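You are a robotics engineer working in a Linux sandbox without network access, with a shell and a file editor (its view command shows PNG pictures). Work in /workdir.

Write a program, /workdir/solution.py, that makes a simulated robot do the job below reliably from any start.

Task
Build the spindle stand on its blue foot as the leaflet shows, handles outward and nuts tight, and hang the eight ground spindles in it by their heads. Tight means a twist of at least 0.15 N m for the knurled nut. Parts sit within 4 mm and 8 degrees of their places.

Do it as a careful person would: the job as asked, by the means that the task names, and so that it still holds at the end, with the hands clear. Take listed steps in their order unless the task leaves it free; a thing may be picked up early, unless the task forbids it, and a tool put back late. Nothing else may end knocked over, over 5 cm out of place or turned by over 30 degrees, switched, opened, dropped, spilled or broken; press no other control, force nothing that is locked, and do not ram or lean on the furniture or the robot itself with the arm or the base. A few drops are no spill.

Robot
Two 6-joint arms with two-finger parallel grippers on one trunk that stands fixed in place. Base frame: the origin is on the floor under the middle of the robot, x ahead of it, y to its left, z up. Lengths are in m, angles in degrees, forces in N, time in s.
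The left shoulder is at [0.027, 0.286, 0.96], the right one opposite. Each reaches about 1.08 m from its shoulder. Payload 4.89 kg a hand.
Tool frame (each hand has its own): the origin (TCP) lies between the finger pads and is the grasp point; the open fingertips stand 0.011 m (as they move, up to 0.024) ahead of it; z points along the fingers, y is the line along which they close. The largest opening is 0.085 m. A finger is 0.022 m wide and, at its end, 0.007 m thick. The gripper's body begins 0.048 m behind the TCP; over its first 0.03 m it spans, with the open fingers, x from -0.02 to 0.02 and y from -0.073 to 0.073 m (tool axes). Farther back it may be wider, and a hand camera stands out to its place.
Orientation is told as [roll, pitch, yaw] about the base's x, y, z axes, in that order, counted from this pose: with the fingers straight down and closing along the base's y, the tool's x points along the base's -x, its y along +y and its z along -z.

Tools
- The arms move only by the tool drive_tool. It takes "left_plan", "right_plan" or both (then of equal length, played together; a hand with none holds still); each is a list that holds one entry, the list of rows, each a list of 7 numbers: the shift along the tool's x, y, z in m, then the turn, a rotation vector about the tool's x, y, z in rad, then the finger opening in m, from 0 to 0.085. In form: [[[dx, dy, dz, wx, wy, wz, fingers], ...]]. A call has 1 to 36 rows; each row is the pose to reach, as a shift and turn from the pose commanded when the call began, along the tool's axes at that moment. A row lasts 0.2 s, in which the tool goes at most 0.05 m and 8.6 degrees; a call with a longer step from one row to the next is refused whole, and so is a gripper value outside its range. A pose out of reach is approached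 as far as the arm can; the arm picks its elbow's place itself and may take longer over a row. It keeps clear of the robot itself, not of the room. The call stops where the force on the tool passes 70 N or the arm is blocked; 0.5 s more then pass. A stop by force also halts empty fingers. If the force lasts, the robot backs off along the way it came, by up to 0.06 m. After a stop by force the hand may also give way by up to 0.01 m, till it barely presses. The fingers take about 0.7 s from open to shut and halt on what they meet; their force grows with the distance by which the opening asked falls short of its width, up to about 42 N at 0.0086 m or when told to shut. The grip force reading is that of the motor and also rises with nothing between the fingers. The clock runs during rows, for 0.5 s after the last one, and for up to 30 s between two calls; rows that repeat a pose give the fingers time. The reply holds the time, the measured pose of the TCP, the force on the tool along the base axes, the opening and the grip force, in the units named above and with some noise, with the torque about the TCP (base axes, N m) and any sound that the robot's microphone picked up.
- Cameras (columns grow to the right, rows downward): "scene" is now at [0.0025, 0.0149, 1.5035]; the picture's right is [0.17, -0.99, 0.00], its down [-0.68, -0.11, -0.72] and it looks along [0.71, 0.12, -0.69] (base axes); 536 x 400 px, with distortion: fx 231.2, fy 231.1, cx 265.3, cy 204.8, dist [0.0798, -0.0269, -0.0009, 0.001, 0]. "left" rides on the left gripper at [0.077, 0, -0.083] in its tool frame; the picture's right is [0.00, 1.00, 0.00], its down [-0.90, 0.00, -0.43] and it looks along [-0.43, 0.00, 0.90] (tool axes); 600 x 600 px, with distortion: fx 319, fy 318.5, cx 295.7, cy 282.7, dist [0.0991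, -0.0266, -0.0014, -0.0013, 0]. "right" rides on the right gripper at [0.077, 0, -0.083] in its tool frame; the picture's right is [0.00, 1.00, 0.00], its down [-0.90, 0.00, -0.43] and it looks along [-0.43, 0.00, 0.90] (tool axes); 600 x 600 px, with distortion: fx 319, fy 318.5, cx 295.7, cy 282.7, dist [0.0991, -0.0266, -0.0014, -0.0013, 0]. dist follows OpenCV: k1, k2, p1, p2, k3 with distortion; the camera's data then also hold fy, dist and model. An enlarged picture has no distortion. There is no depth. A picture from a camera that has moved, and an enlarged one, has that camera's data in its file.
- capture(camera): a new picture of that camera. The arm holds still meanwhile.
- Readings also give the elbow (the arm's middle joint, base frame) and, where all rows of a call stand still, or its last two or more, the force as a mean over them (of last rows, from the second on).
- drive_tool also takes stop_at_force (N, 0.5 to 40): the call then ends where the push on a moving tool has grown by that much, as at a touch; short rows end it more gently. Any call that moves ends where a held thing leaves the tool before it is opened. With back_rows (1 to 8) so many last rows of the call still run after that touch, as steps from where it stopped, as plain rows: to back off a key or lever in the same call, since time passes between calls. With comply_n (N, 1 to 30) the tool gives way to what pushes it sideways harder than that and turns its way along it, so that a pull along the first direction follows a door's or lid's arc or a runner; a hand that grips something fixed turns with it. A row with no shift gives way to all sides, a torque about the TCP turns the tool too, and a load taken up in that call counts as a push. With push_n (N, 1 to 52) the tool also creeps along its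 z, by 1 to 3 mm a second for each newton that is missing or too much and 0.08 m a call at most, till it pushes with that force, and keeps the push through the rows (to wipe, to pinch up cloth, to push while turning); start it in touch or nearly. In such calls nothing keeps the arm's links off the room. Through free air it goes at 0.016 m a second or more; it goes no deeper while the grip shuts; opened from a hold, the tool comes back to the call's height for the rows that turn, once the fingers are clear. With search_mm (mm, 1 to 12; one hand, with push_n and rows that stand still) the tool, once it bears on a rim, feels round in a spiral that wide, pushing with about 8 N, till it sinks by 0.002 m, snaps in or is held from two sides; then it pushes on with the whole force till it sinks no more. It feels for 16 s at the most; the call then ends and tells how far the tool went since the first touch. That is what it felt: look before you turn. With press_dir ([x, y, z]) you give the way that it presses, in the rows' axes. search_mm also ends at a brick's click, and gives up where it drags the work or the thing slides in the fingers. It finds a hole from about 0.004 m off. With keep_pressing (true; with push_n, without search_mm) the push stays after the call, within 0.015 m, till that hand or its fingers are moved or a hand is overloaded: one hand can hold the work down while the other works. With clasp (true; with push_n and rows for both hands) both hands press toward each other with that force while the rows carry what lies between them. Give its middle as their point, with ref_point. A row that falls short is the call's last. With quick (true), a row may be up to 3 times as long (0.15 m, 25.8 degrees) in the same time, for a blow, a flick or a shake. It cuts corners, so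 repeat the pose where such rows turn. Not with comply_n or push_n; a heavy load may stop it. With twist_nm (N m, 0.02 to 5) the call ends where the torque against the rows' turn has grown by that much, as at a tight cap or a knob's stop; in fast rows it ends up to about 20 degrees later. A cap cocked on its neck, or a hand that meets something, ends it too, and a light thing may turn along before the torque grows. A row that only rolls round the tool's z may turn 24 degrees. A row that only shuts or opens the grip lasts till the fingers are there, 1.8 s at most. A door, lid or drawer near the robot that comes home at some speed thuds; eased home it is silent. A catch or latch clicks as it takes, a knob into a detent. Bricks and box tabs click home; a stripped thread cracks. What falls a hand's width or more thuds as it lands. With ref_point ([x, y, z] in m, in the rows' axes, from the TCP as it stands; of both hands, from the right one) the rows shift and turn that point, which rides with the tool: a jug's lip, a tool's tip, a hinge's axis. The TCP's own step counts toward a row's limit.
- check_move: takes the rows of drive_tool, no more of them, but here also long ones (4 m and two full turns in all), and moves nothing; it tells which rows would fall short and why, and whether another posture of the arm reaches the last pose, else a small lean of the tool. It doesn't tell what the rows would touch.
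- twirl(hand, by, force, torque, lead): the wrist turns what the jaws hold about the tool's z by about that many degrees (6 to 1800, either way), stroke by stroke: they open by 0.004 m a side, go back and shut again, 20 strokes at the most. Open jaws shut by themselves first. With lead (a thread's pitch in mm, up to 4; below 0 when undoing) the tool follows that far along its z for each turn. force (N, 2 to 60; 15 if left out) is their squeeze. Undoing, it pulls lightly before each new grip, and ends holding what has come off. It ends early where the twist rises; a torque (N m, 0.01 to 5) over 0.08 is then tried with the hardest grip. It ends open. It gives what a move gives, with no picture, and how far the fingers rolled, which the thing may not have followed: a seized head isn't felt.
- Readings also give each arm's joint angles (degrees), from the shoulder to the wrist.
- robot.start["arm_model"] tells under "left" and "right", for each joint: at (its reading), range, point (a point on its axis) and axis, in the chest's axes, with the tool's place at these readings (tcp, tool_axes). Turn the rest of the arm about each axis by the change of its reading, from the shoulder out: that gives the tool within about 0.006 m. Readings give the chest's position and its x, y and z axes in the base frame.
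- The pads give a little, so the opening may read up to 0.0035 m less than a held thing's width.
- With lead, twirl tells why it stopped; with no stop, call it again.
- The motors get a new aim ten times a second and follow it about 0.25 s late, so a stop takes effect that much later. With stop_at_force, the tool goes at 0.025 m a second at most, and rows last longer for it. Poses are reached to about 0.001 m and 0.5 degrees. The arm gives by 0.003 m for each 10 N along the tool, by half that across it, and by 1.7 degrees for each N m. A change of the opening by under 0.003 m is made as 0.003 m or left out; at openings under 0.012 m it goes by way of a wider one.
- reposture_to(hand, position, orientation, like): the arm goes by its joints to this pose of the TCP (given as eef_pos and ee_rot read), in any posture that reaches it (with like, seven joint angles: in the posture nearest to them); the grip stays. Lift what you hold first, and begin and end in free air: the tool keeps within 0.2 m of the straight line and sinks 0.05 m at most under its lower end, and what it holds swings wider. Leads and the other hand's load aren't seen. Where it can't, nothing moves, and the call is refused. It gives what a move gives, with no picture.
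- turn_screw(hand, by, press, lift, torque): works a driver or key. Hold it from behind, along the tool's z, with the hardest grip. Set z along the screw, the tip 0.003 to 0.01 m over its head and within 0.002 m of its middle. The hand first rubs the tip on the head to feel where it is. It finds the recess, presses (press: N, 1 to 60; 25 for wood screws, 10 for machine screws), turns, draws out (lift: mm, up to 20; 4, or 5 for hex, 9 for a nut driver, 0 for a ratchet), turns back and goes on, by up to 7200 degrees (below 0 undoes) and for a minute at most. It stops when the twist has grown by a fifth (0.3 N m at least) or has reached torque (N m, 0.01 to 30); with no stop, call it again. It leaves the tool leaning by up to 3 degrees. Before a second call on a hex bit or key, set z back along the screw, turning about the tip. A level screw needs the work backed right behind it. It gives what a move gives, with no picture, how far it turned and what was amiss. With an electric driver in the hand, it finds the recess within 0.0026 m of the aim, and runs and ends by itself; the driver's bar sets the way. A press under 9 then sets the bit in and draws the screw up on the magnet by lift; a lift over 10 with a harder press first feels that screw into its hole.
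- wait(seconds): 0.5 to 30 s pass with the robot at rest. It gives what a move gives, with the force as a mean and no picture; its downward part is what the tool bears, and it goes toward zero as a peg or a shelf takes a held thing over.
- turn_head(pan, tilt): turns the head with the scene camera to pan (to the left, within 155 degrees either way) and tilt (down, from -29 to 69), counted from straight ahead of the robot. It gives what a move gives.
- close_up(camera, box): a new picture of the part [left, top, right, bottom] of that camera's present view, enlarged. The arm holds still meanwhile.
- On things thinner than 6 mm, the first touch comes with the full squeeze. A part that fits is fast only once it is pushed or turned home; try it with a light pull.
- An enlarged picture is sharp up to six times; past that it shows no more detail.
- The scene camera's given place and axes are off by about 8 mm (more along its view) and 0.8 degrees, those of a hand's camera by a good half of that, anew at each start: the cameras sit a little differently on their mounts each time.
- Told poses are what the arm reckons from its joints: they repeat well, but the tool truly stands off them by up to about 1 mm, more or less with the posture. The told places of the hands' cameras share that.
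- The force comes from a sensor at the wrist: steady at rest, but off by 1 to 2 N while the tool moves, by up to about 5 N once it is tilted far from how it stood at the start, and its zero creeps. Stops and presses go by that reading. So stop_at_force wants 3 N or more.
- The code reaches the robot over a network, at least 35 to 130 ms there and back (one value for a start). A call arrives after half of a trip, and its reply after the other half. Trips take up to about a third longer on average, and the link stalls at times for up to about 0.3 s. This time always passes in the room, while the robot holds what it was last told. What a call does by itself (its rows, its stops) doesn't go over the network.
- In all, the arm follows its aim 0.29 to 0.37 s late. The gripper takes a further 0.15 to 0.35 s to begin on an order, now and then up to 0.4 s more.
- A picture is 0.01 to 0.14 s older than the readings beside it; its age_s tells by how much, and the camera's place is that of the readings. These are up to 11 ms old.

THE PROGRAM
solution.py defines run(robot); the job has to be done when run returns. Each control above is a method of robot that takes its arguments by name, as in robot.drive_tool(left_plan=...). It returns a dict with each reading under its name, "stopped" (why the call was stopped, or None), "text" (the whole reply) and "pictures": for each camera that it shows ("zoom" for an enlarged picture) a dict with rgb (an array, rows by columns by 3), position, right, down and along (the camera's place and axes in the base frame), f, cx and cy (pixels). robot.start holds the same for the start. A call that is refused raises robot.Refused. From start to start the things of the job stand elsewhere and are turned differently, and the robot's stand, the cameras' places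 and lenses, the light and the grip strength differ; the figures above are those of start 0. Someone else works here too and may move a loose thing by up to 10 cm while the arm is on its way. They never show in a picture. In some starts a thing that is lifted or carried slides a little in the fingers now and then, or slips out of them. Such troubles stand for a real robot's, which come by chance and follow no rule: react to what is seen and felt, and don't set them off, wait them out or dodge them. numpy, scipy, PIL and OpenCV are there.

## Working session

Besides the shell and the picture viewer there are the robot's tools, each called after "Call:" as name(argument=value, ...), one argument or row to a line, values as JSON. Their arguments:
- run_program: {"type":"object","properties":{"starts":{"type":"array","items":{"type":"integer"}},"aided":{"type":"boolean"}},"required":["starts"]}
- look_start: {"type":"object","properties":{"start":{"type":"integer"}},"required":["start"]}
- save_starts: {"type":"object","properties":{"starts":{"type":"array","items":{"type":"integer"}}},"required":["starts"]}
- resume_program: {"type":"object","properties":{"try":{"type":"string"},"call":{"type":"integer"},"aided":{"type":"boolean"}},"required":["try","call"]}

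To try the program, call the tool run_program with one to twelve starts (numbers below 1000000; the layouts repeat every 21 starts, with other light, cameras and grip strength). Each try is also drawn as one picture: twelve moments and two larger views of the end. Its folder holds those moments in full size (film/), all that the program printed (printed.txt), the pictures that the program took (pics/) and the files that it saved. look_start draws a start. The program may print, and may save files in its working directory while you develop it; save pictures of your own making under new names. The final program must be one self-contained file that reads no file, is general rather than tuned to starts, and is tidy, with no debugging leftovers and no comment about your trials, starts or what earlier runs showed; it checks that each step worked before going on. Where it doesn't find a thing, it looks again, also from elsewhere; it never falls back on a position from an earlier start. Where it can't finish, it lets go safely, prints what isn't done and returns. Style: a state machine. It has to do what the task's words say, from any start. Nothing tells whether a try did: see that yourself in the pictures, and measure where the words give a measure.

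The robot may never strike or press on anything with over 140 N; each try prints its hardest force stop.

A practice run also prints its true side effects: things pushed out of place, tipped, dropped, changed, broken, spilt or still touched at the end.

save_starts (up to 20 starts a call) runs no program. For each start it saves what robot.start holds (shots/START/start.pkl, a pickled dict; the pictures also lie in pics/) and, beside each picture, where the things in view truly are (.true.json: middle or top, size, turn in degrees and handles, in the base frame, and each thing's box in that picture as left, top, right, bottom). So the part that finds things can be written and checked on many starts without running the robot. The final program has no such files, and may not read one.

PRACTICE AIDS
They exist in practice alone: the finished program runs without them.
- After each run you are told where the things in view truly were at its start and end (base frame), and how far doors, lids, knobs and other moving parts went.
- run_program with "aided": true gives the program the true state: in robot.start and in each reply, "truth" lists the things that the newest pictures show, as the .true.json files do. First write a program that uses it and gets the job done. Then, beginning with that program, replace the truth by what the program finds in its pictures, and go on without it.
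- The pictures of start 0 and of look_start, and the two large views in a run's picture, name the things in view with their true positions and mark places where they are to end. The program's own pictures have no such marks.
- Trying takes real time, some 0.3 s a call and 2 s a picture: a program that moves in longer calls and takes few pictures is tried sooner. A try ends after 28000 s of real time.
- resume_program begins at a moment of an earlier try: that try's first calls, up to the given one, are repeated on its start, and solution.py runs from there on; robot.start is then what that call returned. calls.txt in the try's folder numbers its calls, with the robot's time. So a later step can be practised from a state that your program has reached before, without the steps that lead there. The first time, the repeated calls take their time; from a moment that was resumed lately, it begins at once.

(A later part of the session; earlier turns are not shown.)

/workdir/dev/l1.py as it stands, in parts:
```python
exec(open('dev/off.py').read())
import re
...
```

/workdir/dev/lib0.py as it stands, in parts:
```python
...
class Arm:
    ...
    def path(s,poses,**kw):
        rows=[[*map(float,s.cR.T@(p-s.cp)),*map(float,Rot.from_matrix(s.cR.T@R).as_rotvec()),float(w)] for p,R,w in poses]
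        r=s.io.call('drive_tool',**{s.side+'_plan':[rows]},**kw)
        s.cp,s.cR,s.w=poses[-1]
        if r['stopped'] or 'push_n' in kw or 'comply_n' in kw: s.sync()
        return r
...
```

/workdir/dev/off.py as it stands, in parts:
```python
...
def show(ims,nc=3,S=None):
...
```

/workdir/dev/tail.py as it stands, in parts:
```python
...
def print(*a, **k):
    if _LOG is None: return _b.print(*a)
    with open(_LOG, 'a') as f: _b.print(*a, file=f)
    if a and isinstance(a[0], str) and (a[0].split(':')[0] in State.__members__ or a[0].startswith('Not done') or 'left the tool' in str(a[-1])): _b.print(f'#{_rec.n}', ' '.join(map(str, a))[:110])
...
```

Call:
run_program(
  starts=[100,101,102,103,104,105,106,107,108,109,110,111],
)

```text
start 100: the program ran to its end; ended at 2029 s after 840 calls; force stops 0; side effects: none; picture: runs/030_start100/film.png
truly, at the start (base frame, m): stand foot middle [0.816, 0.163, 0.757], turned -87.0 degrees; hole plate middle [0.905, 0.515, 0.775], turned -79.0 degrees; lifting handle middle [0.751, 0.615, 0.754], turned 132.0 degrees; lifting handle middle [0.814, 0.407, 0.754], turned -154.0 degrees; stand leg middle [0.788, -0.038, 0.83], turned -96.0 degrees; stand leg middle [0.783, -0.098, 0.83], turned -96.0 degrees; stand leg middle [0.777, -0.158, 0.83], turned -96.0 degrees; stand leg middle [0.771, -0.217, 0.83], turned -96.0 degrees; ground spindle middle [0.91, -0.028, 0.772], turned -96.0 degrees; ground spindle middle [0.907, -0.06, 0.772], turned -96.0 degrees; ground spindle middle [0.904, -0.092, 0.772], turned -96.0 degrees; ground spindle middle [0.901, -0.124, 0.772], turned -96.0 degrees; ground spindle middle [0.897, -0.156, 0.772], turned -96.0 degrees; ground spindle middle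 [0.894, -0.188, 0.772], turned -96.0 degrees; ground spindle middle [0.891, -0.219, 0.772], turned -96.0 degrees; ground spindle middle [0.888, -0.251, 0.772], turned -96.0 degrees
truly, at the end (base frame, m): stand foot middle [0.742, 0.18, 0.757], turned -90.0 degrees; hole plate middle [0.742, 0.181, 0.877], turned -90.0 degrees; lifting handle middle [0.742, 0.069, 0.884], turned -90.0 degrees; lifting handle middle [0.741, 0.291, 0.884], turned 90.0 degrees; stand leg middle [0.791, 0.275, 0.824], turned 0.0 degrees; stand leg middle [0.692, 0.275, 0.824], turned -1.0 degrees; stand leg middle [0.692, 0.085, 0.824], turned -92.0 degrees; ground spindle middle [0.764, 0.235, 0.836], turned 1.0 degrees; ground spindle middle [0.764, 0.199, 0.836], turned 1.0 degrees; ground spindle middle [0.764, 0.163, 0.836], turned 1.0 degrees; ground spindle middle [0.764, 0.127, 0.836], turned 1.0 degrees; ground spindle middle [0.72, 0.235, 0.836], turned 1.0 degrees; ground spindle middle [0.72, 0.198, 0.836], turned 0.0 degrees; ground spindle middle [0.72, 0.162, 0.836], turned 2.0 degrees; ground spindle middle [0.72, 0.127, 0.836], turned 0.0 degrees; knurled nut middle [0.791, 0.275, 0.897], turned 13.0 degrees
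#229 SEAT_PLATE: the plate would not go over the studs

start 101: the program ran to its end; ended at 1935 s after 812 calls; force stops 0; side effects: none; picture: runs/030_start101/film.png
truly, at the start (base frame, m): stand foot middle [0.69, 0.083, 0.757], turned 167.0 degrees; hole plate middle [0.803, 0.461, 0.775], turned -98.0 degrees; lifting handle middle [0.674, 0.535, 0.754], turned 171.0 degrees; lifting handle middle [0.654, 0.344, 0.754], turned 166.0 degrees; stand leg middle [0.676, -0.099, 0.83], turned -88.0 degrees; stand leg middle [0.678, -0.159, 0.83], turned -88.0 degrees; stand leg middle [0.681, -0.219, 0.83], turned -88.0 degrees; stand leg middle [0.683, -0.279, 0.83], turned -88.0 degrees; ground spindle middle [0.795, -0.072, 0.772], turned -88.0 degrees; ground spindle middle [0.796, -0.104, 0.772], turned -88.0 degrees; ground spindle middle [0.797, -0.136, 0.772], turned -88.0 degrees; ground spindle middle [0.799, -0.168, 0.772], turned -88.0 degrees; ground spindle middle [0.8, -0.2, 0.772], turned -88.0 degrees; ground spindle middle [0.801, -0.232, 0.772], turned -88.0 degrees; ground spindle middle [0.803, -0.264, 0.772], turned -88.0 degrees; ground spindle middle [0.804, -0.296, 0.772], turned -88.0 degrees
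truly, at the end (base frame, m): stand foot middle [0.665, 0.125, 0.757], turned 90.0 degrees; hole plate middle [0.665, 0.124, 0.877], turned -90.0 degrees; lifting handle middle [0.665, 0.014, 0.884], turned -89.0 degrees; lifting handle middle [0.664, 0.235, 0.884], turned 91.0 degrees; stand leg middle [0.715, 0.22, 0.824], turned -1.0 degrees; stand leg middle [0.715, 0.03, 0.824], turned -1.0 degrees; stand leg middle [0.615, 0.219, 0.824], turned -1.0 degrees; stand leg middle [0.615, 0.03, 0.824], turned -92.0 degrees; ground spindle middle [0.686, 0.179, 0.836], turned -8.0 degrees; ground spindle middle [0.687, 0.142, 0.836], turned -7.0 degrees; ground spindle middle [0.687, 0.107, 0.836], turned 11.0 degrees; ground spindle middle [0.688, 0.07, 0.836], turned 11.0 degrees; ground spindle middle [0.643, 0.178, 0.836], turned 8.0 degrees; ground spindle middle [0.643, 0.142, 0.836], turned 10.0 degrees; ground spindle middle [0.643, 0.106, 0.836], turned 12.0 degrees; ground spindle middle [0.644, 0.07, 0.836], turned -8.0 degrees

start 102: the program ran to its end; ended at 1809 s after 777 calls; force stops 0; side effects: none; picture: runs/030_start102/film.png
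truly, at the start (base frame, m): stand foot middle [0.848, 0.126, 0.757], turned 87.0 degrees; hole plate middle [0.884, 0.431, 0.775], turned -86.0 degrees; lifting handle middle [0.76, 0.561, 0.754], turned 3.0 degrees; lifting handle middle [0.764, 0.416, 0.754], turned 129.0 degrees; stand leg middle [0.761, -0.078, 0.83], turned -87.0 degrees; stand leg middle [0.764, -0.138, 0.83], turned -87.0 degrees; stand leg middle [0.767, -0.198, 0.83], turned -87.0 degrees; stand leg middle [0.77, -0.258, 0.83], turned -87.0 degrees; ground spindle middle [0.88, -0.05, 0.772], turned -87.0 degrees; ground spindle middle [0.882, -0.082, 0.772], turned -87.0 degrees; ground spindle middle [0.883, -0.114, 0.772], turned -87.0 degrees; ground spindle middle [0.885, -0.146, 0.772], turned -87.0 degrees; ground spindle middle [0.886, -0.178, 0.772], turned -87.0 degrees; ground spindle middle [0.888, -0.21, 0.772], turned -87.0 degrees; ground spindle middle [0.889, -0.242, 0.772], turned -87.0 degrees; ground spindle middle [0.89, -0.274, 0.772], turned -87.0 degrees
truly, at the end (base frame, m): stand foot middle [0.741, 0.133, 0.757], turned 90.0 degrees; hole plate middle [0.741, 0.132, 0.877], turned -90.0 degrees; lifting handle middle [0.741, 0.243, 0.884], turned 91.0 degrees; lifting handle middle [0.741, 0.022, 0.884], turned -90.0 degrees; stand leg middle [0.791, 0.228, 0.824], turned -1.0 degrees; stand leg middle [0.791, 0.038, 0.824], turned -2.0 degrees; stand leg middle [0.691, 0.228, 0.824], turned -1.0 degrees; stand leg middle [0.691, 0.038, 0.824], turned -92.0 degrees; ground spindle middle [0.763, 0.186, 0.836], turned 11.0 degrees; ground spindle middle [0.763, 0.15, 0.836], turned 5.0 degrees; ground spindle middle [0.763, 0.114, 0.836], turned 7.0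 degrees; ground spindle middle [0.763, 0.079, 0.836], turned 9.0 degrees; ground spindle middle [0.719, 0.186, 0.836], turned 7.0 degrees; ground spindle middle [0.718, 0.15, 0.836], turned 2.0 degrees; ground spindle middle [0.719, 0.114, 0.836], turned 1.0 degrees; ground spindle middle [0.719, 0.078, 0.836], turned 1.0 degrees

start 103: the program ran to its end; ended at 1942 s after 819 calls; force stops 0; side effects: none; picture: runs/030_start103/film.png
truly, at the start (base frame, m): stand foot middle [0.83, 0.175, 0.757], turned 9.0 degrees; hole plate middle [0.964, 0.551, 0.775], turned -86.0 degrees; lifting handle middle [0.803, 0.599, 0.754], turned -81.0 degrees; lifting handle middle [0.867, 0.447, 0.754], turned 5.0 degrees; stand leg middle [0.793, -0.048, 0.83], turned -90.0 degrees; stand leg middle [0.793, -0.108, 0.83], turned -90.0 degrees; stand leg middle [0.792, -0.168, 0.83], turned -90.0 degrees; stand leg middle [0.792, -0.228, 0.83], turned -90.0 degrees; ground spindle middle [0.913, -0.026, 0.772], turned -90.0 degrees; ground spindle middle [0.913, -0.058, 0.772], turned -90.0 degrees; ground spindle middle [0.913, -0.09, 0.772], turned -90.0 degrees; ground spindle middle [0.913, -0.122, 0.772], turned -90.0 degrees; ground spindle middle [0.912, -0.154, 0.772], turned -90.0 degrees; ground spindle middle [0.912, -0.186, 0.772], turned -90.0 degrees; ground spindle middle [0.912, -0.218, 0.772], turned -90.0 degrees; ground spindle middle [0.912, -0.25, 0.772], turned -90.0 degrees
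truly, at the end (base frame, m): stand foot middle [0.738, 0.194, 0.757], turned 90.0 degrees; hole plate middle [0.738, 0.194, 0.877], turned -90.0 degrees; lifting handle middle [0.737, 0.304, 0.884], turned 90.0 degrees; lifting handle middle [0.739, 0.084, 0.884], turned -90.0 degrees; stand leg middle [0.788, 0.289, 0.824], turned -1.0 degrees; stand leg middle [0.688, 0.288, 0.824], turned -1.0 degrees; stand leg middle [0.689, 0.099, 0.824], turned -91.0 degrees; ground spindle middle [0.76, 0.248, 0.836], turned -3.0 degrees; ground spindle middle [0.76, 0.213, 0.836], turned -2.0 degrees; ground spindle middle [0.76, 0.177, 0.836], turned -5.0 degrees; ground spindle middle [0.76, 0.141, 0.836], turned -3.0 degrees; ground spindle middle [0.715, 0.248, 0.836], turned -1.0 degrees; ground spindle middle [0.716, 0.213, 0.836], turned -2.0 degrees; ground spindle middle [0.716, 0.177, 0.836], turned -5.0 degrees; ground spindle middle [0.716, 0.14, 0.836], turned -5.0 degrees; knurled nut middle [0.788, 0.289, 0.897], turned 0.0 degrees

start 104: the program ran to its end; ended at 2022 s after 874 calls; force stops 0; side effects: none; picture: runs/030_start104/film.png
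truly, at the start (base frame, m): stand foot middle [0.753, 0.111, 0.757], turned -151.0 degrees; hole plate middle [0.835, 0.467, 0.775], turned -84.0 degrees; lifting handle middle [0.676, 0.521, 0.754], turned -118.0 degrees; lifting handle middle [0.7, 0.354, 0.754], turned -41.0 degrees; stand leg middle [0.723, -0.09, 0.83], turned -88.0 degrees; stand leg middle [0.725, -0.15, 0.83], turned -88.0 degrees; stand leg middle [0.727, -0.21, 0.83], turned -88.0 degrees; stand leg middle [0.729, -0.27, 0.83], turned -88.0 degrees; ground spindle middle [0.842, -0.064, 0.772], turned -88.0 degrees; ground spindle middle [0.843, -0.096, 0.772], turned -88.0 degrees; ground spindle middle [0.844, -0.128, 0.772], turned -88.0 degrees; ground spindle middle [0.845, -0.16, 0.772], turned -88.0 degrees; ground spindle middle [0.846, -0.192, 0.772], turned -88.0 degrees; ground spindle middle [0.848, -0.224, 0.772], turned -88.0 degrees; ground spindle middle [0.849, -0.256, 0.772], turned -88.0 degrees; ground spindle middle [0.85, -0.288, 0.772], turned -88.0 degrees
truly, at the end (base frame, m): stand foot middle [0.724, 0.138, 0.757], turned -90.0 degrees; hole plate middle [0.724, 0.138, 0.877], turned -90.0 degrees; lifting handle middle [0.723, 0.249, 0.884], turned 90.0 degrees; lifting handle middle [0.724, 0.028, 0.884], turned -90.0 degrees; stand leg middle [0.774, 0.233, 0.824], turned -1.0 degrees; stand leg middle [0.774, 0.044, 0.824], turned 0.0 degrees; stand leg middle [0.674, 0.233, 0.824], turned -1.0 degrees; stand leg middle [0.674, 0.043, 0.824], turned -92.0 degrees; ground spindle middle [0.747, 0.192, 0.836], turned 8.0 degrees; ground spindle middle [0.747, 0.155, 0.836], turned -4.0 degrees; ground spindle middle [0.747, 0.12, 0.836], turned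 7.0 degrees; ground spindle middle [0.747, 0.084, 0.836], turned -7.0 degrees; ground spindle middle [0.703, 0.192, 0.836], turned -4.0 degrees; ground spindle middle [0.703, 0.156, 0.836], turned -7.0 degrees; ground spindle middle [0.703, 0.12, 0.836], turned -5.0 degrees; ground spindle middle [0.703, 0.084, 0.836], turned -4.0 degrees
#232    [232 drive_tool] heard: thud | stopped in row 6 (left hand): the held thing left the tool; the commanded po
#232 #232 the left arm was stopped: stopped in row 6 (left hand): the held thing left the tool; the commanded pose 
#232 SEAT_HANDLE: the left arm was stopped: stopped in row 6 (left hand): the held thing left the tool; the command
#323 FETCH_NUT: the nut has left the hand

start 105: the program ran to its end; ended at 1954 s after 811 calls; force stops 0; side effects: none; picture: runs/030_start105/film.png
truly, at the start (base frame, m): stand foot middle [0.812, 0.118, 0.757], turned -110.0 degrees; hole plate middle [0.883, 0.45, 0.775], turned -84.0 degrees; lifting handle middle [0.703, 0.542, 0.754], turned -136.0 degrees; lifting handle middle [0.737, 0.363, 0.754], turned -84.0 degrees; stand leg middle [0.77, -0.094, 0.83], turned -89.0 degrees; stand leg middle [0.772, -0.154, 0.83], turned -89.0 degrees; stand leg middle [0.773, -0.214, 0.83], turned -89.0 degrees; stand leg middle [0.775, -0.274, 0.83], turned -89.0 degrees; ground spindle middle [0.89, -0.069, 0.772], turned -89.0 degrees; ground spindle middle [0.89, -0.101, 0.772], turned -89.0 degrees; ground spindle middle [0.891, -0.133, 0.772], turned -89.0 degrees; ground spindle middle [0.892, -0.165, 0.772], turned -89.0 degrees; ground spindle middle [0.893, -0.197, 0.772], turned -89.0 degrees; ground spindle middle [0.893, -0.229, 0.772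], turned -89.0 degrees; ground spindle middle [0.894, -0.261, 0.772], turned -89.0 degrees; ground spindle middle [0.895, -0.293, 0.772], turned -89.0 degrees
truly, at the end (base frame, m): stand foot middle [0.745, 0.125, 0.757], turned -89.0 degrees; hole plate middle [0.745, 0.125, 0.877], turned -89.0 degrees; lifting handle middle [0.743, 0.235, 0.884], turned 91.0 degrees; lifting handle middle [0.746, 0.014, 0.884], turned -89.0 degrees; stand leg middle [0.794, 0.22, 0.824], turned -1.0 degrees; stand leg middle [0.796, 0.03, 0.824], turned -1.0 degrees; stand leg middle [0.694, 0.219, 0.824], turned -1.0 degrees; stand leg middle [0.696, 0.029, 0.824], turned -90.0 degrees; ground spindle middle [0.766, 0.179, 0.836], turned -3.0 degrees; ground spindle middle [0.766, 0.144, 0.836], turned 0.0 degrees; ground spindle middle [0.767, 0.107, 0.836], turned -3.0 degrees; ground spindle middle [0.768, 0.072, 0.836], turned -10.0 degrees; ground spindle middle [0.722, 0.178, 0.836], turned -2.0 degrees; ground spindle middle [0.722, 0.142, 0.836], turned -6.0 degrees; ground spindle middle [0.723, 0.107, 0.836], turned -11.0 degrees; ground spindle middle [0.724, 0.071, 0.836], turned -5.0 degrees

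start 106: the program ran to its end; ended at 2314 s after 989 calls; force stops 0; side effects: none; picture: runs/030_start106/film.png
truly, at the start (base frame, m): stand foot middle [0.782, 0.113, 0.757], turned 154.0 degrees; hole plate middle [0.846, 0.438, 0.775], turned -86.0 degrees; lifting handle middle [0.637, 0.563, 0.754], turned -140.0 degrees; lifting handle middle [0.714, 0.402, 0.754], turned -82.0 degrees; stand leg middle [0.715, -0.09, 0.83], turned -90.0 degrees; stand leg middle [0.715, -0.15, 0.83], turned -90.0 degrees; stand leg middle [0.715, -0.21, 0.83], turned -90.0 degrees; stand leg middle [0.715, -0.27, 0.83], turned -90.0 degrees; ground spindle middle [0.835, -0.068, 0.772], turned -90.0 degrees; ground spindle middle [0.835, -0.1, 0.772], turned -90.0 degrees; ground spindle middle [0.835, -0.132, 0.772], turned -90.0 degrees; ground spindle middle [0.835, -0.164, 0.772], turned -90.0 degrees; ground spindle middle [0.835, -0.196, 0.772], turned -90.0 degrees; ground spindle middle [0.835, -0.228, 0.772], turned -90.0 degrees; ground spindle middle [0.835, -0.26, 0.772], turned -90.0 degrees; ground spindle middle [0.835, -0.292, 0.772], turned -90.0 degrees
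truly, at the end (base frame, m): stand foot middle [0.725, 0.125, 0.757], turned 93.0 degrees; hole plate middle [0.725, 0.125, 0.877], turned -87.0 degrees; lifting handle middle [0.719, 0.236, 0.884], turned 93.0 degrees; lifting handle middle [0.732, 0.015, 0.884], turned -87.0 degrees; stand leg middle [0.77, 0.222, 0.824], turned 2.0 degrees; stand leg middle [0.78, 0.033, 0.824], turned 2.0 degrees; stand leg middle [0.67, 0.217, 0.824], turned 2.0 degrees; stand leg middle [0.681, 0.027, 0.824], turned -89.0 degrees; ground spindle middle [0.745, 0.18, 0.836], turned -9.0 degrees; ground spindle middle [0.747, 0.144, 0.836], turned 9.0 degrees; ground spindle middle [0.748, 0.109, 0.836], turned -7.0 degrees; ground spindle middle [0.751, 0.072, 0.836], turned 7.0 degrees; ground spindle middle [0.701, 0.178, 0.836], turned 7.0 degrees; ground spindle middle [0.702, 0.142, 0.836], turned 8.0 degrees; ground spindle middle [0.705, 0.105, 0.836], turned -8.0 degrees; ground spindle middle [0.707, 0.069, 0.836], turned -8.0 degrees
#218 SEAT_PLATE: the hand cannot bring the plate over the studs
#232 SEAT_PLATE: the hand cannot bring the plate over the studs
#278 FETCH_PLATE: the fingers could not take hold
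#634 TURN_NUT: the fingers could not take hold

start 107: the program ran to its end; ended at 2136 s after 1093 calls; force stops 0; side effects: rack nut on the floor; picture: runs/030_start107/film.png
truly, at the start (base frame, m): stand foot middle [0.805, 0.167, 0.757], turned 117.0 degrees; hole plate middle [0.881, 0.471, 0.775], turned -90.0 degrees; lifting handle middle [0.695, 0.621, 0.753], turned 175.0 degrees; lifting handle middle [0.726, 0.401, 0.754], turned -90.0 degrees; stand leg middle [0.794, -0.057, 0.83], turned -93.0 degrees; stand leg middle [0.792, -0.116, 0.83], turned -93.0 degrees; stand leg middle [0.789, -0.176, 0.83], turned -93.0 degrees; stand leg middle [0.786, -0.236, 0.83], turned -93.0 degrees; ground spindle middle [0.915, -0.04, 0.772], turned -93.0 degrees; ground spindle middle [0.914, -0.072, 0.772], turned -93.0 degrees; ground spindle middle [0.912, -0.104, 0.772], turned -93.0 degrees; ground spindle middle [0.911, -0.136, 0.772], turned -93.0 degrees; ground spindle middle [0.909, -0.168, 0.772], turned -93.0 degrees; ground spindle middle [0.908, -0.2, 0.772], turned -93.0 degrees; ground spindle middle [0.906, -0.232, 0.772], turned -93.0 degrees; ground spindle middle [0.905, -0.264, 0.772], turned -93.0 degrees
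truly, at the end (base frame, m): stand foot middle [0.739, 0.164, 0.757], turned 90.0 degrees; hole plate middle [0.739, 0.164, 0.877], turned -90.0 degrees; lifting handle middle [0.739, 0.275, 0.884], turned 90.0 degrees; lifting handle middle [0.739, 0.054, 0.884], turned -90.0 degrees; stand leg middle [0.789, 0.259, 0.824], turned -2.0 degrees; stand leg middle [0.789, 0.069, 0.824], turned -2.0 degrees; stand leg middle [0.689, 0.259, 0.824], turned -2.0 degrees; stand leg middle [0.688, 0.069, 0.824], turned -90.0 degrees; ground spindle middle [0.916, -0.04, 0.772], turned -93.0 degrees; ground spindle middle [0.914, -0.072, 0.772], turned -93.0 degrees; ground spindle middle [0.913, -0.104, 0.772], turned -93.0 degrees; ground spindle middle [0.911, -0.136, 0.772], turned -93.0 degrees; ground spindle middle [0.909, -0.168, 0.772], turned -93.0 degrees; ground spindle middle [0.908, -0.2, 0.772], turned -93.0 degrees; ground spindle middle [0.906, -0.232, 0.772], turned -93.0 degrees; ground spindle middle [0.905, -0.264, 0.772], turned -93.0 degrees
#389    [389 drive_tool] heard: thud | stopped in row 17 (left hand): the held thing left the tool; the commanded p
#389 #389 the left arm was stopped: stopped in row 17 (left hand): the held thing left the tool; the commanded pose
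#389 SET_NUT: the left arm was stopped: stopped in row 17 (left hand): the held thing left the tool; the commanded 
#544 FIND_NUT: the nut could not be made out
#629 FIND_NUT: the nut could not be made out
#700 FIND_NUT: the nut could not be made out
#783 FIND_NUT: the nut could not be made out
#868 FIND_NUT: the nut could not be made out
#935 FIND_NUT: no nut was found
#1019 FIND_NUT: the nut could not be made out
#1090 FIND_NUT: the nut could not be made out
#1090 Not done: 1 x nut, 8 x spindle

start 108: the program ran to its end; ended at 1934 s after 798 calls; force stops 0; side effects: none; picture: runs/030_start108/film.png
truly, at the start (base frame, m): stand foot middle [0.75, 0.158, 0.757], turned 154.0 degrees; hole plate middle [0.885, 0.483, 0.775], turned -92.0 degrees; lifting handle middle [0.71, 0.598, 0.754], turned 57.0 degrees; lifting handle middle [0.735, 0.383, 0.754], turned 123.0 degrees; stand leg middle [0.715, -0.04, 0.83], turned -90.0 degrees; stand leg middle [0.715, -0.1, 0.83], turned -90.0 degrees; stand leg middle [0.715, -0.16, 0.83], turned -90.0 degrees; stand leg middle [0.715, -0.22, 0.83], turned -90.0 degrees; ground spindle middle [0.835, -0.018, 0.772], turned -90.0 degrees; ground spindle middle [0.835, -0.05, 0.772], turned -90.0 degrees; ground spindle middle [0.835, -0.082, 0.772], turned -90.0 degrees; ground spindle middle [0.835, -0.114, 0.772], turned -90.0 degrees; ground spindle middle [0.835, -0.146, 0.772], turned -90.0 degrees; ground spindle middle [0.835, -0.178, 0.772], turned -90.0 degrees; ground spindle middle [0.835, -0.21, 0.772], turned -90.0 degrees; ground spindle middle [0.835, -0.242, 0.772], turned -90.0 degrees
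truly, at the end (base frame, m): stand foot middle [0.711, 0.167, 0.757], turned 91.0 degrees; hole plate middle [0.71, 0.167, 0.877], turned -89.0 degrees; lifting handle middle [0.708, 0.278, 0.884], turned 91.0 degrees; lifting handle middle [0.713, 0.057, 0.884], turned -89.0 degrees; stand leg middle [0.759, 0.263, 0.824], turned -1.0 degrees; stand leg middle [0.659, 0.261, 0.824], turned 0.0 degrees; stand leg middle [0.662, 0.072, 0.824], turned -91.0 degrees; ground spindle middle [0.731, 0.222, 0.836], turned -2.0 degrees; ground spindle middle [0.733, 0.186, 0.836], turned 0.0 degrees; ground spindle middle [0.733, 0.149, 0.836], turned 1.0 degrees; ground spindle middle [0.733, 0.114, 0.836], turned 0.0 degrees; ground spindle middle [0.688, 0.221, 0.836], turned -1.0 degrees; ground spindle middle [0.689, 0.185, 0.836], turned -6.0 degrees; ground spindle middle [0.689, 0.149, 0.836], turned 0.0 degrees; ground spindle middle [0.69, 0.113, 0.836], turned -1.0 degrees; knurled nut middle [0.759, 0.263, 0.897], turned 53.0 degrees
#46 PLACE_FOOT: the foot stuck

start 109: the program ran to its end; ended at 1893 s after 775 calls; force stops 0; side effects: none; picture: runs/030_start109/film.png
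truly, at the start (base frame, m): stand foot middle [0.828, 0.169, 0.757], turned 28.0 degrees; hole plate middle [0.957, 0.514, 0.775], turned -89.0 degrees; lifting handle middle [0.777, 0.53, 0.754], turned -90.0 degrees; lifting handle middle [0.804, 0.44, 0.754], turned -89.0 degrees; stand leg middle [0.779, -0.046, 0.83], turned -98.0 degrees; stand leg middle [0.77, -0.105, 0.83], turned -98.0 degrees; stand leg middle [0.761, -0.165, 0.83], turned -98.0 degrees; stand leg middle [0.752, -0.224, 0.83], turned -98.0 degrees; ground spindle middle [0.9, -0.042, 0.772], turned -98.0 degrees; ground spindle middle [0.896, -0.073, 0.772], turned -98.0 degrees; ground spindle middle [0.891, -0.105, 0.772], turned -98.0 degrees; ground spindle middle [0.886, -0.137, 0.772], turned -98.0 degrees; ground spindle middle [0.882, -0.168, 0.772], turned -98.0 degrees; ground spindle middle [0.877, -0.2, 0.772], turned -98.0 degrees; ground spindle middle [0.872, -0.232, 0.772], turned -98.0 degrees; ground spindle middle [0.868, -0.263, 0.772], turned -98.0 degrees
truly, at the end (base frame, m): stand foot middle [0.748, 0.197, 0.757], turned 90.0 degrees; hole plate middle [0.748, 0.198, 0.877], turned -89.0 degrees; lifting handle middle [0.747, 0.308, 0.884], turned 90.0 degrees; lifting handle middle [0.749, 0.087, 0.884], turned -90.0 degrees; stand leg middle [0.797, 0.293, 0.824], turned -1.0 degrees; stand leg middle [0.698, 0.292, 0.824], turned 0.0 degrees; stand leg middle [0.699, 0.102, 0.824], turned -91.0 degrees; ground spindle middle [0.77, 0.252, 0.836], turned 0.0 degrees; ground spindle middle [0.77, 0.215, 0.836], turned -2.0 degrees; ground spindle middle [0.77, 0.18, 0.836], turned -6.0 degrees; ground spindle middle [0.771, 0.144, 0.836], turned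 1.0 degrees; ground spindle middle [0.726, 0.251, 0.836], turned 0.0 degrees; ground spindle middle [0.726, 0.215, 0.836], turned 1.0 degrees; ground spindle middle [0.726, 0.179, 0.836], turned 0.0 degrees; ground spindle middle [0.727, 0.143, 0.836], turned 0.0 degrees; knurled nut middle [0.797, 0.293, 0.897], turned -146.0 degrees
#39 PLACE_FOOT: the foot is no longer where it was

start 110: the program ran to its end; ended at 1923 s after 797 calls; force stops 0; side effects: none; picture: runs/030_start110/film.png
truly, at the start (base frame, m): stand foot middle [0.824, 0.244, 0.757], turned 16.0 degrees; hole plate middle [0.894, 0.516, 0.775], turned -94.0 degrees; lifting handle middle [0.667, 0.63, 0.753], turned -6.0 degrees; lifting handle middle [0.787, 0.509, 0.754], turned 177.0 degrees; stand leg middle [0.765, 0.01, 0.83], turned -90.0 degrees; stand leg middle [0.765, -0.05, 0.83], turned -90.0 degrees; stand leg middle [0.765, -0.11, 0.83], turned -90.0 degrees; stand leg middle [0.765, -0.17, 0.83], turned -90.0 degrees; ground spindle middle [0.885, 0.032, 0.772], turned -90.0 degrees; ground spindle middle [0.885, 0.0, 0.772], turned -90.0 degrees; ground spindle middle [0.885, -0.032, 0.772], turned -90.0 degrees; ground spindle middle [0.885, -0.064, 0.772], turned -90.0 degrees; ground spindle middle [0.885, -0.096, 0.772], turned -90.0 degrees; ground spindle middle [0.885, -0.128, 0.772], turned -90.0 degrees; ground spindle middle [0.885, -0.16, 0.772], turned -90.0 degrees; ground spindle middle [0.885, -0.192, 0.772], turned -90.0 degrees
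truly, at the end (base frame, m): stand foot middle [0.741, 0.218, 0.757], turned 90.0 degrees; hole plate middle [0.741, 0.219, 0.877], turned -91.0 degrees; lifting handle middle [0.74, 0.108, 0.884], turned -91.0 degrees; lifting handle middle [0.741, 0.33, 0.884], turned 90.0 degrees; stand leg middle [0.792, 0.313, 0.824], turned -2.0 degrees; stand leg middle [0.692, 0.314, 0.824], turned -2.0 degrees; stand leg middle [0.691, 0.124, 0.824], turned -92.0 degrees; ground spindle middle [0.764, 0.273, 0.836], turned 7.0 degrees; ground spindle middle [0.763, 0.236, 0.836], turned 4.0 degrees; ground spindle middle [0.763, 0.201, 0.836], turned 6.0 degrees; ground spindle middle [0.763, 0.164, 0.836], turned 3.0 degrees; ground spindle middle [0.719, 0.272, 0.836], turned 7.0 degrees; ground spindle middle [0.72, 0.236, 0.836], turned 3.0 degrees; ground spindle middle [0.719, 0.201, 0.836], turned 3.0 degrees; ground spindle middle [0.719, 0.165, 0.836], turned 0.0 degrees; knurled nut middle [0.792, 0.313, 0.897], turned 43.0 degrees

start 111: the program ran to its end; ended at 1845 s after 765 calls; force stops 0; side effects: none; picture: runs/030_start111/film.png
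truly, at the start (base frame, m): stand foot middle [0.696, 0.176, 0.757], turned 176.0 degrees; hole plate middle [0.787, 0.529, 0.775], turned -88.0 degrees; lifting handle middle [0.675, 0.611, 0.754], turned 36.0 degrees; lifting handle middle [0.637, 0.37, 0.752], turned 7.0 degrees; stand leg middle [0.709, 0.005, 0.83], turned -92.0 degrees; stand leg middle [0.708, -0.055, 0.83], turned -92.0 degrees; stand leg middle [0.706, -0.115, 0.83], turned -92.0 degrees; stand leg middle [0.704, -0.175, 0.83], turned -92.0 degrees; ground spindle middle [0.83, 0.024, 0.772], turned -92.0 degrees; ground spindle middle [0.829, -0.008, 0.772], turned -92.0 degrees; ground spindle middle [0.828, -0.04, 0.772], turned -92.0 degrees; ground spindle middle [0.827, -0.072, 0.772], turned -92.0 degrees; ground spindle middle [0.826, -0.104, 0.772], turned -92.0 degrees; ground spindle middle [0.826, -0.136, 0.772], turned -92.0 degrees; ground spindle middle [0.825, -0.168, 0.772], turned -92.0 degrees; ground spindle middle [0.824, -0.2, 0.772], turned -92.0 degrees
truly, at the end (base frame, m): stand foot middle [0.698, 0.187, 0.757], turned 90.0 degrees; hole plate middle [0.697, 0.187, 0.877], turned -90.0 degrees; lifting handle middle [0.698, 0.076, 0.884], turned -90.0 degrees; lifting handle middle [0.697, 0.297, 0.884], turned 90.0 degrees; stand leg middle [0.747, 0.282, 0.824], turned -1.0 degrees; stand leg middle [0.647, 0.282, 0.824], turned -1.0 degrees; stand leg middle [0.648, 0.092, 0.824], turned -91.0 degrees; ground spindle middle [0.719, 0.241, 0.836], turned 5.0 degrees; ground spindle middle [0.72, 0.204, 0.836], turned 6.0 degrees; ground spindle middle [0.72, 0.169, 0.836], turned 12.0 degrees; ground spindle middle [0.72, 0.133, 0.836], turned 9.0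 degrees; ground spindle middle [0.676, 0.24, 0.836], turned 10.0 degrees; ground spindle middle [0.676, 0.204, 0.836], turned 2.0 degrees; ground spindle middle [0.676, 0.169, 0.836], turned 2.0 degrees; ground spindle middle [0.676, 0.132, 0.836], turned 1.0 degrees; knurled nut middle [0.747, 0.282, 0.897], turned -74.0 degrees
#46 PLACE_FOOT: the foot stuck
```

```bash
cd /workdir; ls runs/030_start100 runs/030_start100/film | grep -v "^i0" | head -40; for s in $(seq 100 111); do echo -n "$s: "; grep -h "pulled" runs/030_start$s/log.txt | awk '{printf "%s/%s/%.0f ", $3,$4,$5}'; grep -h " review " runs/030_start$s/log.txt | tail -1; done; python3 -c "
from PIL import Image; print(Image.open('/workdir/runs/030_start100/film.png').size)"
```

```text
runs/030_start100:
calls.txt
film
film.png
log.txt
pics
printed.txt
rec.pkl
solution.py
states.pkl

runs/030_start100/film:
00_0s.png
01_54s.png
02_97s.png
03_166s.png
04_257s.png
05_364s.png
06_621s.png
07_907s.png
08_1152s.png
09_1435s.png
10_1707s.png
11_2029s.png
100: 0.26/True/23 0.26/True/29 0.26/True/5 0.26/True/28 #838 review [0, 1, 2, 3] True [-1, 1] [0, 1, 2, 3] [0, 1, 2, 3] [0, 1, 2, 3, 4, 5, 6, 7]
101: 0.26/True/28 0.26/True/32 0.26/True/4 0.26/True/13 #810 review [0, 1, 2, 3] True [-1, 1] [0, 1, 2, 3] [0, 1, 2, 3] [0, 1, 2, 3, 4, 5, 6, 7]
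102: 0.26/True/25 0.26/True/8 0.26/True/6 0.26/True/17 #775 review [0, 1, 2, 3] True [-1, 1] [0, 1, 2, 3] [0, 1, 2, 3] [0, 1, 2, 3, 4, 5, 6, 7]
103: 0.26/True/11 0.26/True/22 0.26/False/54 0.26/True/14 0.26/True/18 #817 review [0, 1, 2, 3] True [-1, 1] [0, 1, 2, 3] [0, 1, 2, 3] [0, 1, 2, 3, 4, 5, 6, 7]
104: 0.26/True/13 0.26/True/15 0.26/True/36 0.26/True/29 #872 review [0, 1, 2, 3] True [-1, 1] [0, 1, 2, 3] [0, 1, 2, 3] [0, 1, 2, 3, 4, 5, 6, 7]
105: 0.26/False/54 0.26/False/54 0.17/True/26 0.26/False/54 0.26/False/54 0.17/True/4 0.26/False/54 0.26/False/54 0.17/True/10 0.26/False/54 0.26/False/54 0.17/True/8 #809 review [0, 1, 2, 3] True [-1, 1] [0, 1, 2, 3] [0, 1, 2, 3] [0, 1, 2, 3, 4, 5, 6, 7]
106: 0.26/True/8 0.26/False/54 0.26/False/54 0.17/True/1 0.26/True/21 0.26/False/54 0.26/False/54 0.17/True/1 #987 review [0, 1, 2, 3] True [-1, 1] [0, 1, 2, 3] [0, 1, 2, 3] [0, 1, 2, 3, 4, 5, 6, 7]
107: 0.26/True/26 0.26/True/19 0.26/True/9 #1034 review [0, 1, 2, 3] True [-1, 1] [0, 1, 2] [0, 1, 2] []
108: 0.26/False/54 0.26/False/54 0.17/True/13 0.26/False/54 0.26/False/54 0.17/True/16 0.26/False/54 0.26/False/54 0.17/True/23 0.26/False/54 0.26/False/54 0.17/True/18 #796 review [0, 1, 2, 3] True [-1, 1] [0, 1, 2, 3] [0, 1, 2, 3] [0, 1, 2, 3, 4, 5, 6, 7]
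109: 0.26/True/5 0.26/True/5 0.26/True/24 0.26/True/28 #773 review [0, 1, 2, 3] True [-1, 1] [0, 1, 2, 3] [0, 1, 2, 3] [0, 1, 2, 3, 4, 5, 6, 7]
110: 0.26/True/29 0.26/True/25 0.26/True/29 0.26/True/6 #795 review [0, 1, 2, 3] True [-1, 1] [0, 1, 2, 3] [0, 1, 2, 3] [0, 1, 2, 3, 4, 5, 6, 7]
111: 0.26/True/22 0.26/True/17 0.26/True/35 0.26/True/21 #763 review [0, 1, 2, 3] True [-1, 1] [0, 1, 2, 3] [0, 1, 2, 3] [0, 1, 2, 3, 4, 5, 6, 7]
(1280, 1000)
```

View /workdir/runs/030_start104/film.png

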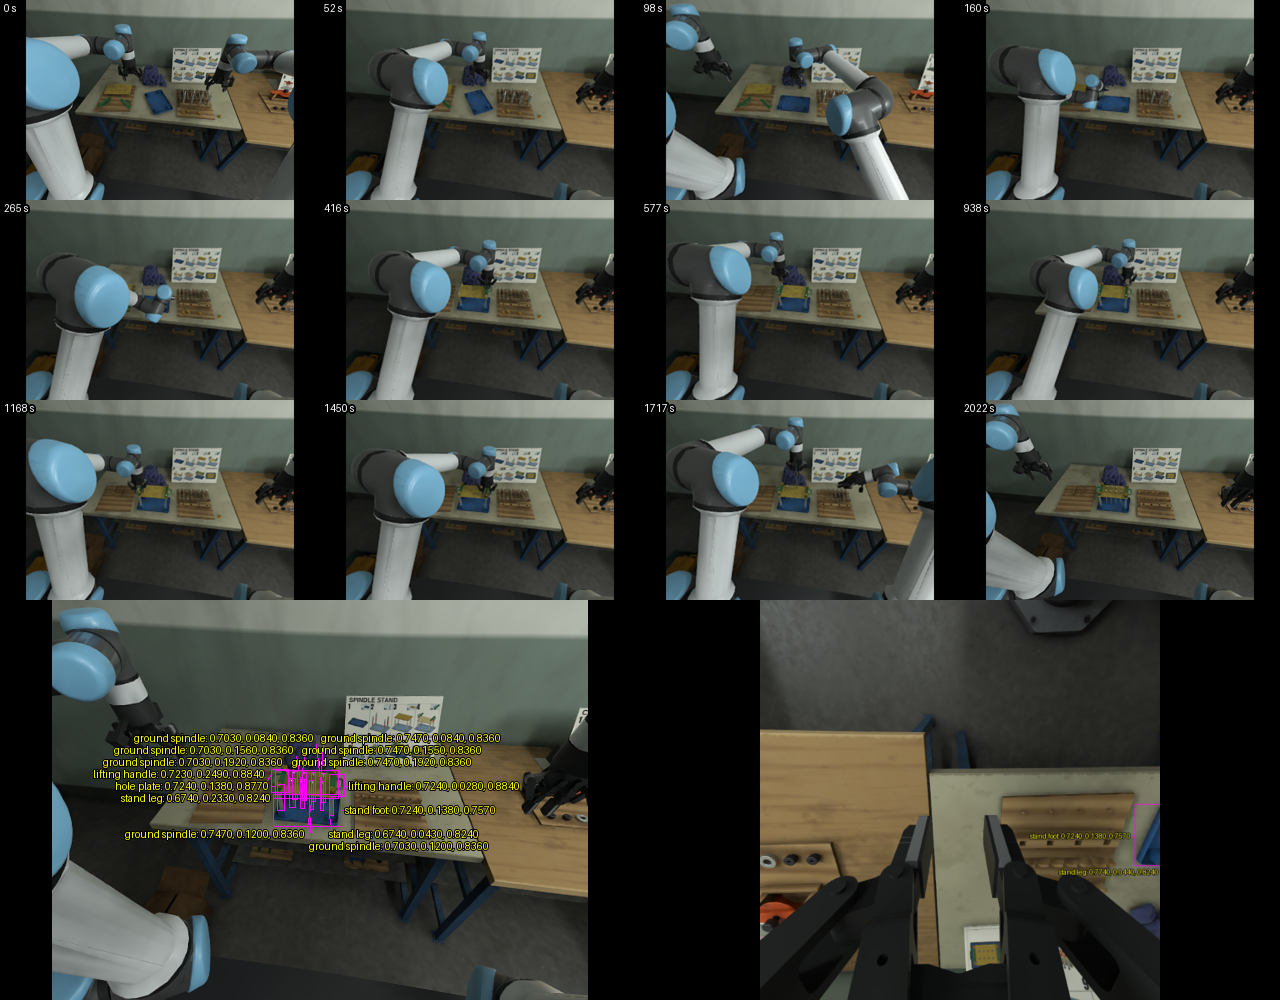

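```bash
cd /workdir && cat > dev/ends.py <<'E'
exec(open('dev/off.py').read())
ims=[]
for f in sorted(glob.glob(f'runs/{sys.argv[1]}_start*'),key=lambda s:int(s.split('start')[1])):
    zs=sorted(glob.glob(f+'/pics/*zoom*.png'),key=lambda s:int(os.path.basename(s).split('_')[0]))[-2:]
    for z in zs:
        im=np.ascontiguousarray(cv2.imread(z)[::-1,::-1,::-1]); im=np.clip(im*1.4,0,255).astype(np.uint8); cv2.putText(im,f.split('start')[1],(8,40),0,1.3,(255,255,255),3); ims.append(im)
show(ims,6,300)
E
ls runs/030_start100/pics | tail -4; python3 dev/ends.py 030; for s in 100 106; do echo; awk '/SEAT_PLATE t=/{p=1} /FETCH_HANDLE t=/{p=0} p' runs/030_start$s/log.txt | cut -c1-170; done
```

```text
899_zoom.json
899_zoom.png
901_zoom.json
901_zoom.png

== #203 SEAT_PLATE t=319 real=340 cpu=22
#209 stand by right [0.7426 0.1791 0.7734] -89.9908 0.6351
#212 plate in hand [-0.6616  1.648  -0.8191] -0.4971 0.2495 0.7045 0.0026
#215 plate in hand [-0.4112 -1.0806 -0.3427] -0.4855 0.1647 0.5511 0.0019
#220 plate in hand [-0.25    0.6925 -0.8506] -0.5028 0.2393 0.7443 0.0016
#225 plate in hand [-0.3088 -1.2718 -0.2326] -0.4713 0.2261 0.5284 0.002
#227 plate in hand [-0.1539  0.8872 -1.4557] -0.5219 0.2818 0.733 0.0017
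#229 plate in hand [ 0.1183 -0.0753 -0.9329] -0.5024 0.3115 0.7273 0.0011
#229 the plate would not go over the studs
SEAT_PLATE: the plate would not go over the studs
== #229 RECOVER t=349 real=378 cpu=24
#237 stand by yellow 0.1166 [0.6236 0.039  0.8793] -46.1149 0.0694
#237 foot [0.7428 0.179  0.7741] -90.0664 0.8814 0.6047
== #239 SEAT_PLATE t=374 real=406 cpu=25
#245 stand by right [0.7426 0.1791 0.7734] -89.928 0.6216
#248 plate in hand [-0.5669  1.0256 -2.0908] -0.4743 0.8279 0.6989 0.002
#253 plate in hand [ 0.1307 -0.706   0.9425] 0.0506 0.146 0.5341 0.0008
#254 lowered [  0.0078  -0.6061 106.7324] [ 2.2 -0.6  4.8] [-0.19 -0.02  0.11]
#257 plate seated [ 0.358   0.7118 -0.2483] 0.0612 0.6705

== #212 SEAT_PLATE t=339 real=369 cpu=22
#218 stand by right [0.726  0.1233 0.7738] -86.6431 0.652
#218 the hand cannot bring the plate over the studs
SEAT_PLATE: the hand cannot bring the plate over the studs
== #218 RECOVER t=346 real=379 cpu=23
#224 stand by yellow 0.1186 [0.5833 0.0055 0.8788] -50.2941 0.0926
#224 foot [0.726  0.1234 0.7743] -86.736 0.8897 0.6182
== #226 SEAT_PLATE t=364 real=399 cpu=24
#232 stand by right [0.726  0.1233 0.7736] -86.6498 0.6351
#232 the hand cannot bring the plate over the studs
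SEAT_PLATE: the hand cannot bring the plate over the studs
== #232 RECOVER t=371 real=408 cpu=24
#237 set down [-0.4 -0.7 -3. ] [ 1.7 -1.2  0.8]
#246 rack [ 0.7133 -0.1822  0.7488] 0.0 0.7434
#251 stand by yellow 0.1489 [0.7862 0.3073 0.8788] -116.5817 0.1739
#251 foot [0.7237 0.1229 0.7748] -87.035 0.8961 0.6655
#251 review [0, 1, 2, 3] False [] [] [] []
== #251 FETCH_PLATE t=411 real=444 cpu=25
#260   fit plate_shape [0.858  0.4369 0.7763] 95.1734 0.2978 0.4375
#263   fit plate_shape [0.8578 0.4369 0.7765] 95.1735 0.2461 0.4233
#272   fit plate_shape [0.8581 0.437  0.7761] 95.1818 0.3158 0.5795
#272 pinch [ 0.03   0.064 -0.006] 55 0.018 90 [ 0.5668  0.0507 -0.8223]
#275 plate close [-0.5724  0.3405  0.4821] 0.708
#276 met [-1.7227 -0.5025  2.2131] 0.0431 [ 0.7 -0.3 -0.7]
#278 the fingers could not take hold
FETCH_PLATE: the fingers could not take hold
== #278 RECOVER t=446 real=475 cpu=27
#284 rack [ 0.7133 -0.1822  0.7488] 0.0 0.7443
#289 stand by yellow 0.1417 [0.7859 0.3132 0.8788] -60.7743 0.125
#289 foot [0.7232 0.123  0.7744] -87.0591 0.9139 0.6453
#289 review [0, 1, 2, 3] False [] [] [] []
== #289 FETCH_PLATE t=467 real=492 cpu=28
#298   fit plate_shape [0.8608 0.4369 0.7765] 95.0137 0.2541 0.4754
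#301   fit plate_shape [0.8607 0.4369 0.7766] -85.0 0.2054 0.4432
#310   fit plate_shape [0.8608 0.4369 0.7764] -84.9795 0.339 0.5549
#310 pinch [-0.068 -0.064 -0.006] 45 0.018 90 [ 0.7004  0.0605 -0.7112]
#313 plate close [-0.4755  0.6563  0.3132] 0.6719
#316 tipped 0.0061 [ 2.5 -1.5 -1.9] [ 0.22 -0.46  0.22]
#318 lifted 0.0061 [ 1.4 -1.1 -4.4] [ 0.23 -0.18  0.1 ]
== #318 SEAT_PLATE t=507 real=531 cpu=30
#324 stand by right [0.7261 0.1234 0.7736] -86.6307 0.6267
#327 plate in hand [0.5068 0.7704 0.7689] 0.5741 0.5107 0.6591 0.0019
#329 plate in hand [-0.064   0.0603 -0.0231] 0.0511 0.1653 0.6364 0.0002
#330 lowered [  0.0293   0.2002 106.0825] [ 1.7 -0.9 -0.3] [ 0.23 -0.27  0.15]
#333 plate seated [ 0.1395  0.24   -0.3162] 0.1659 0.625
```

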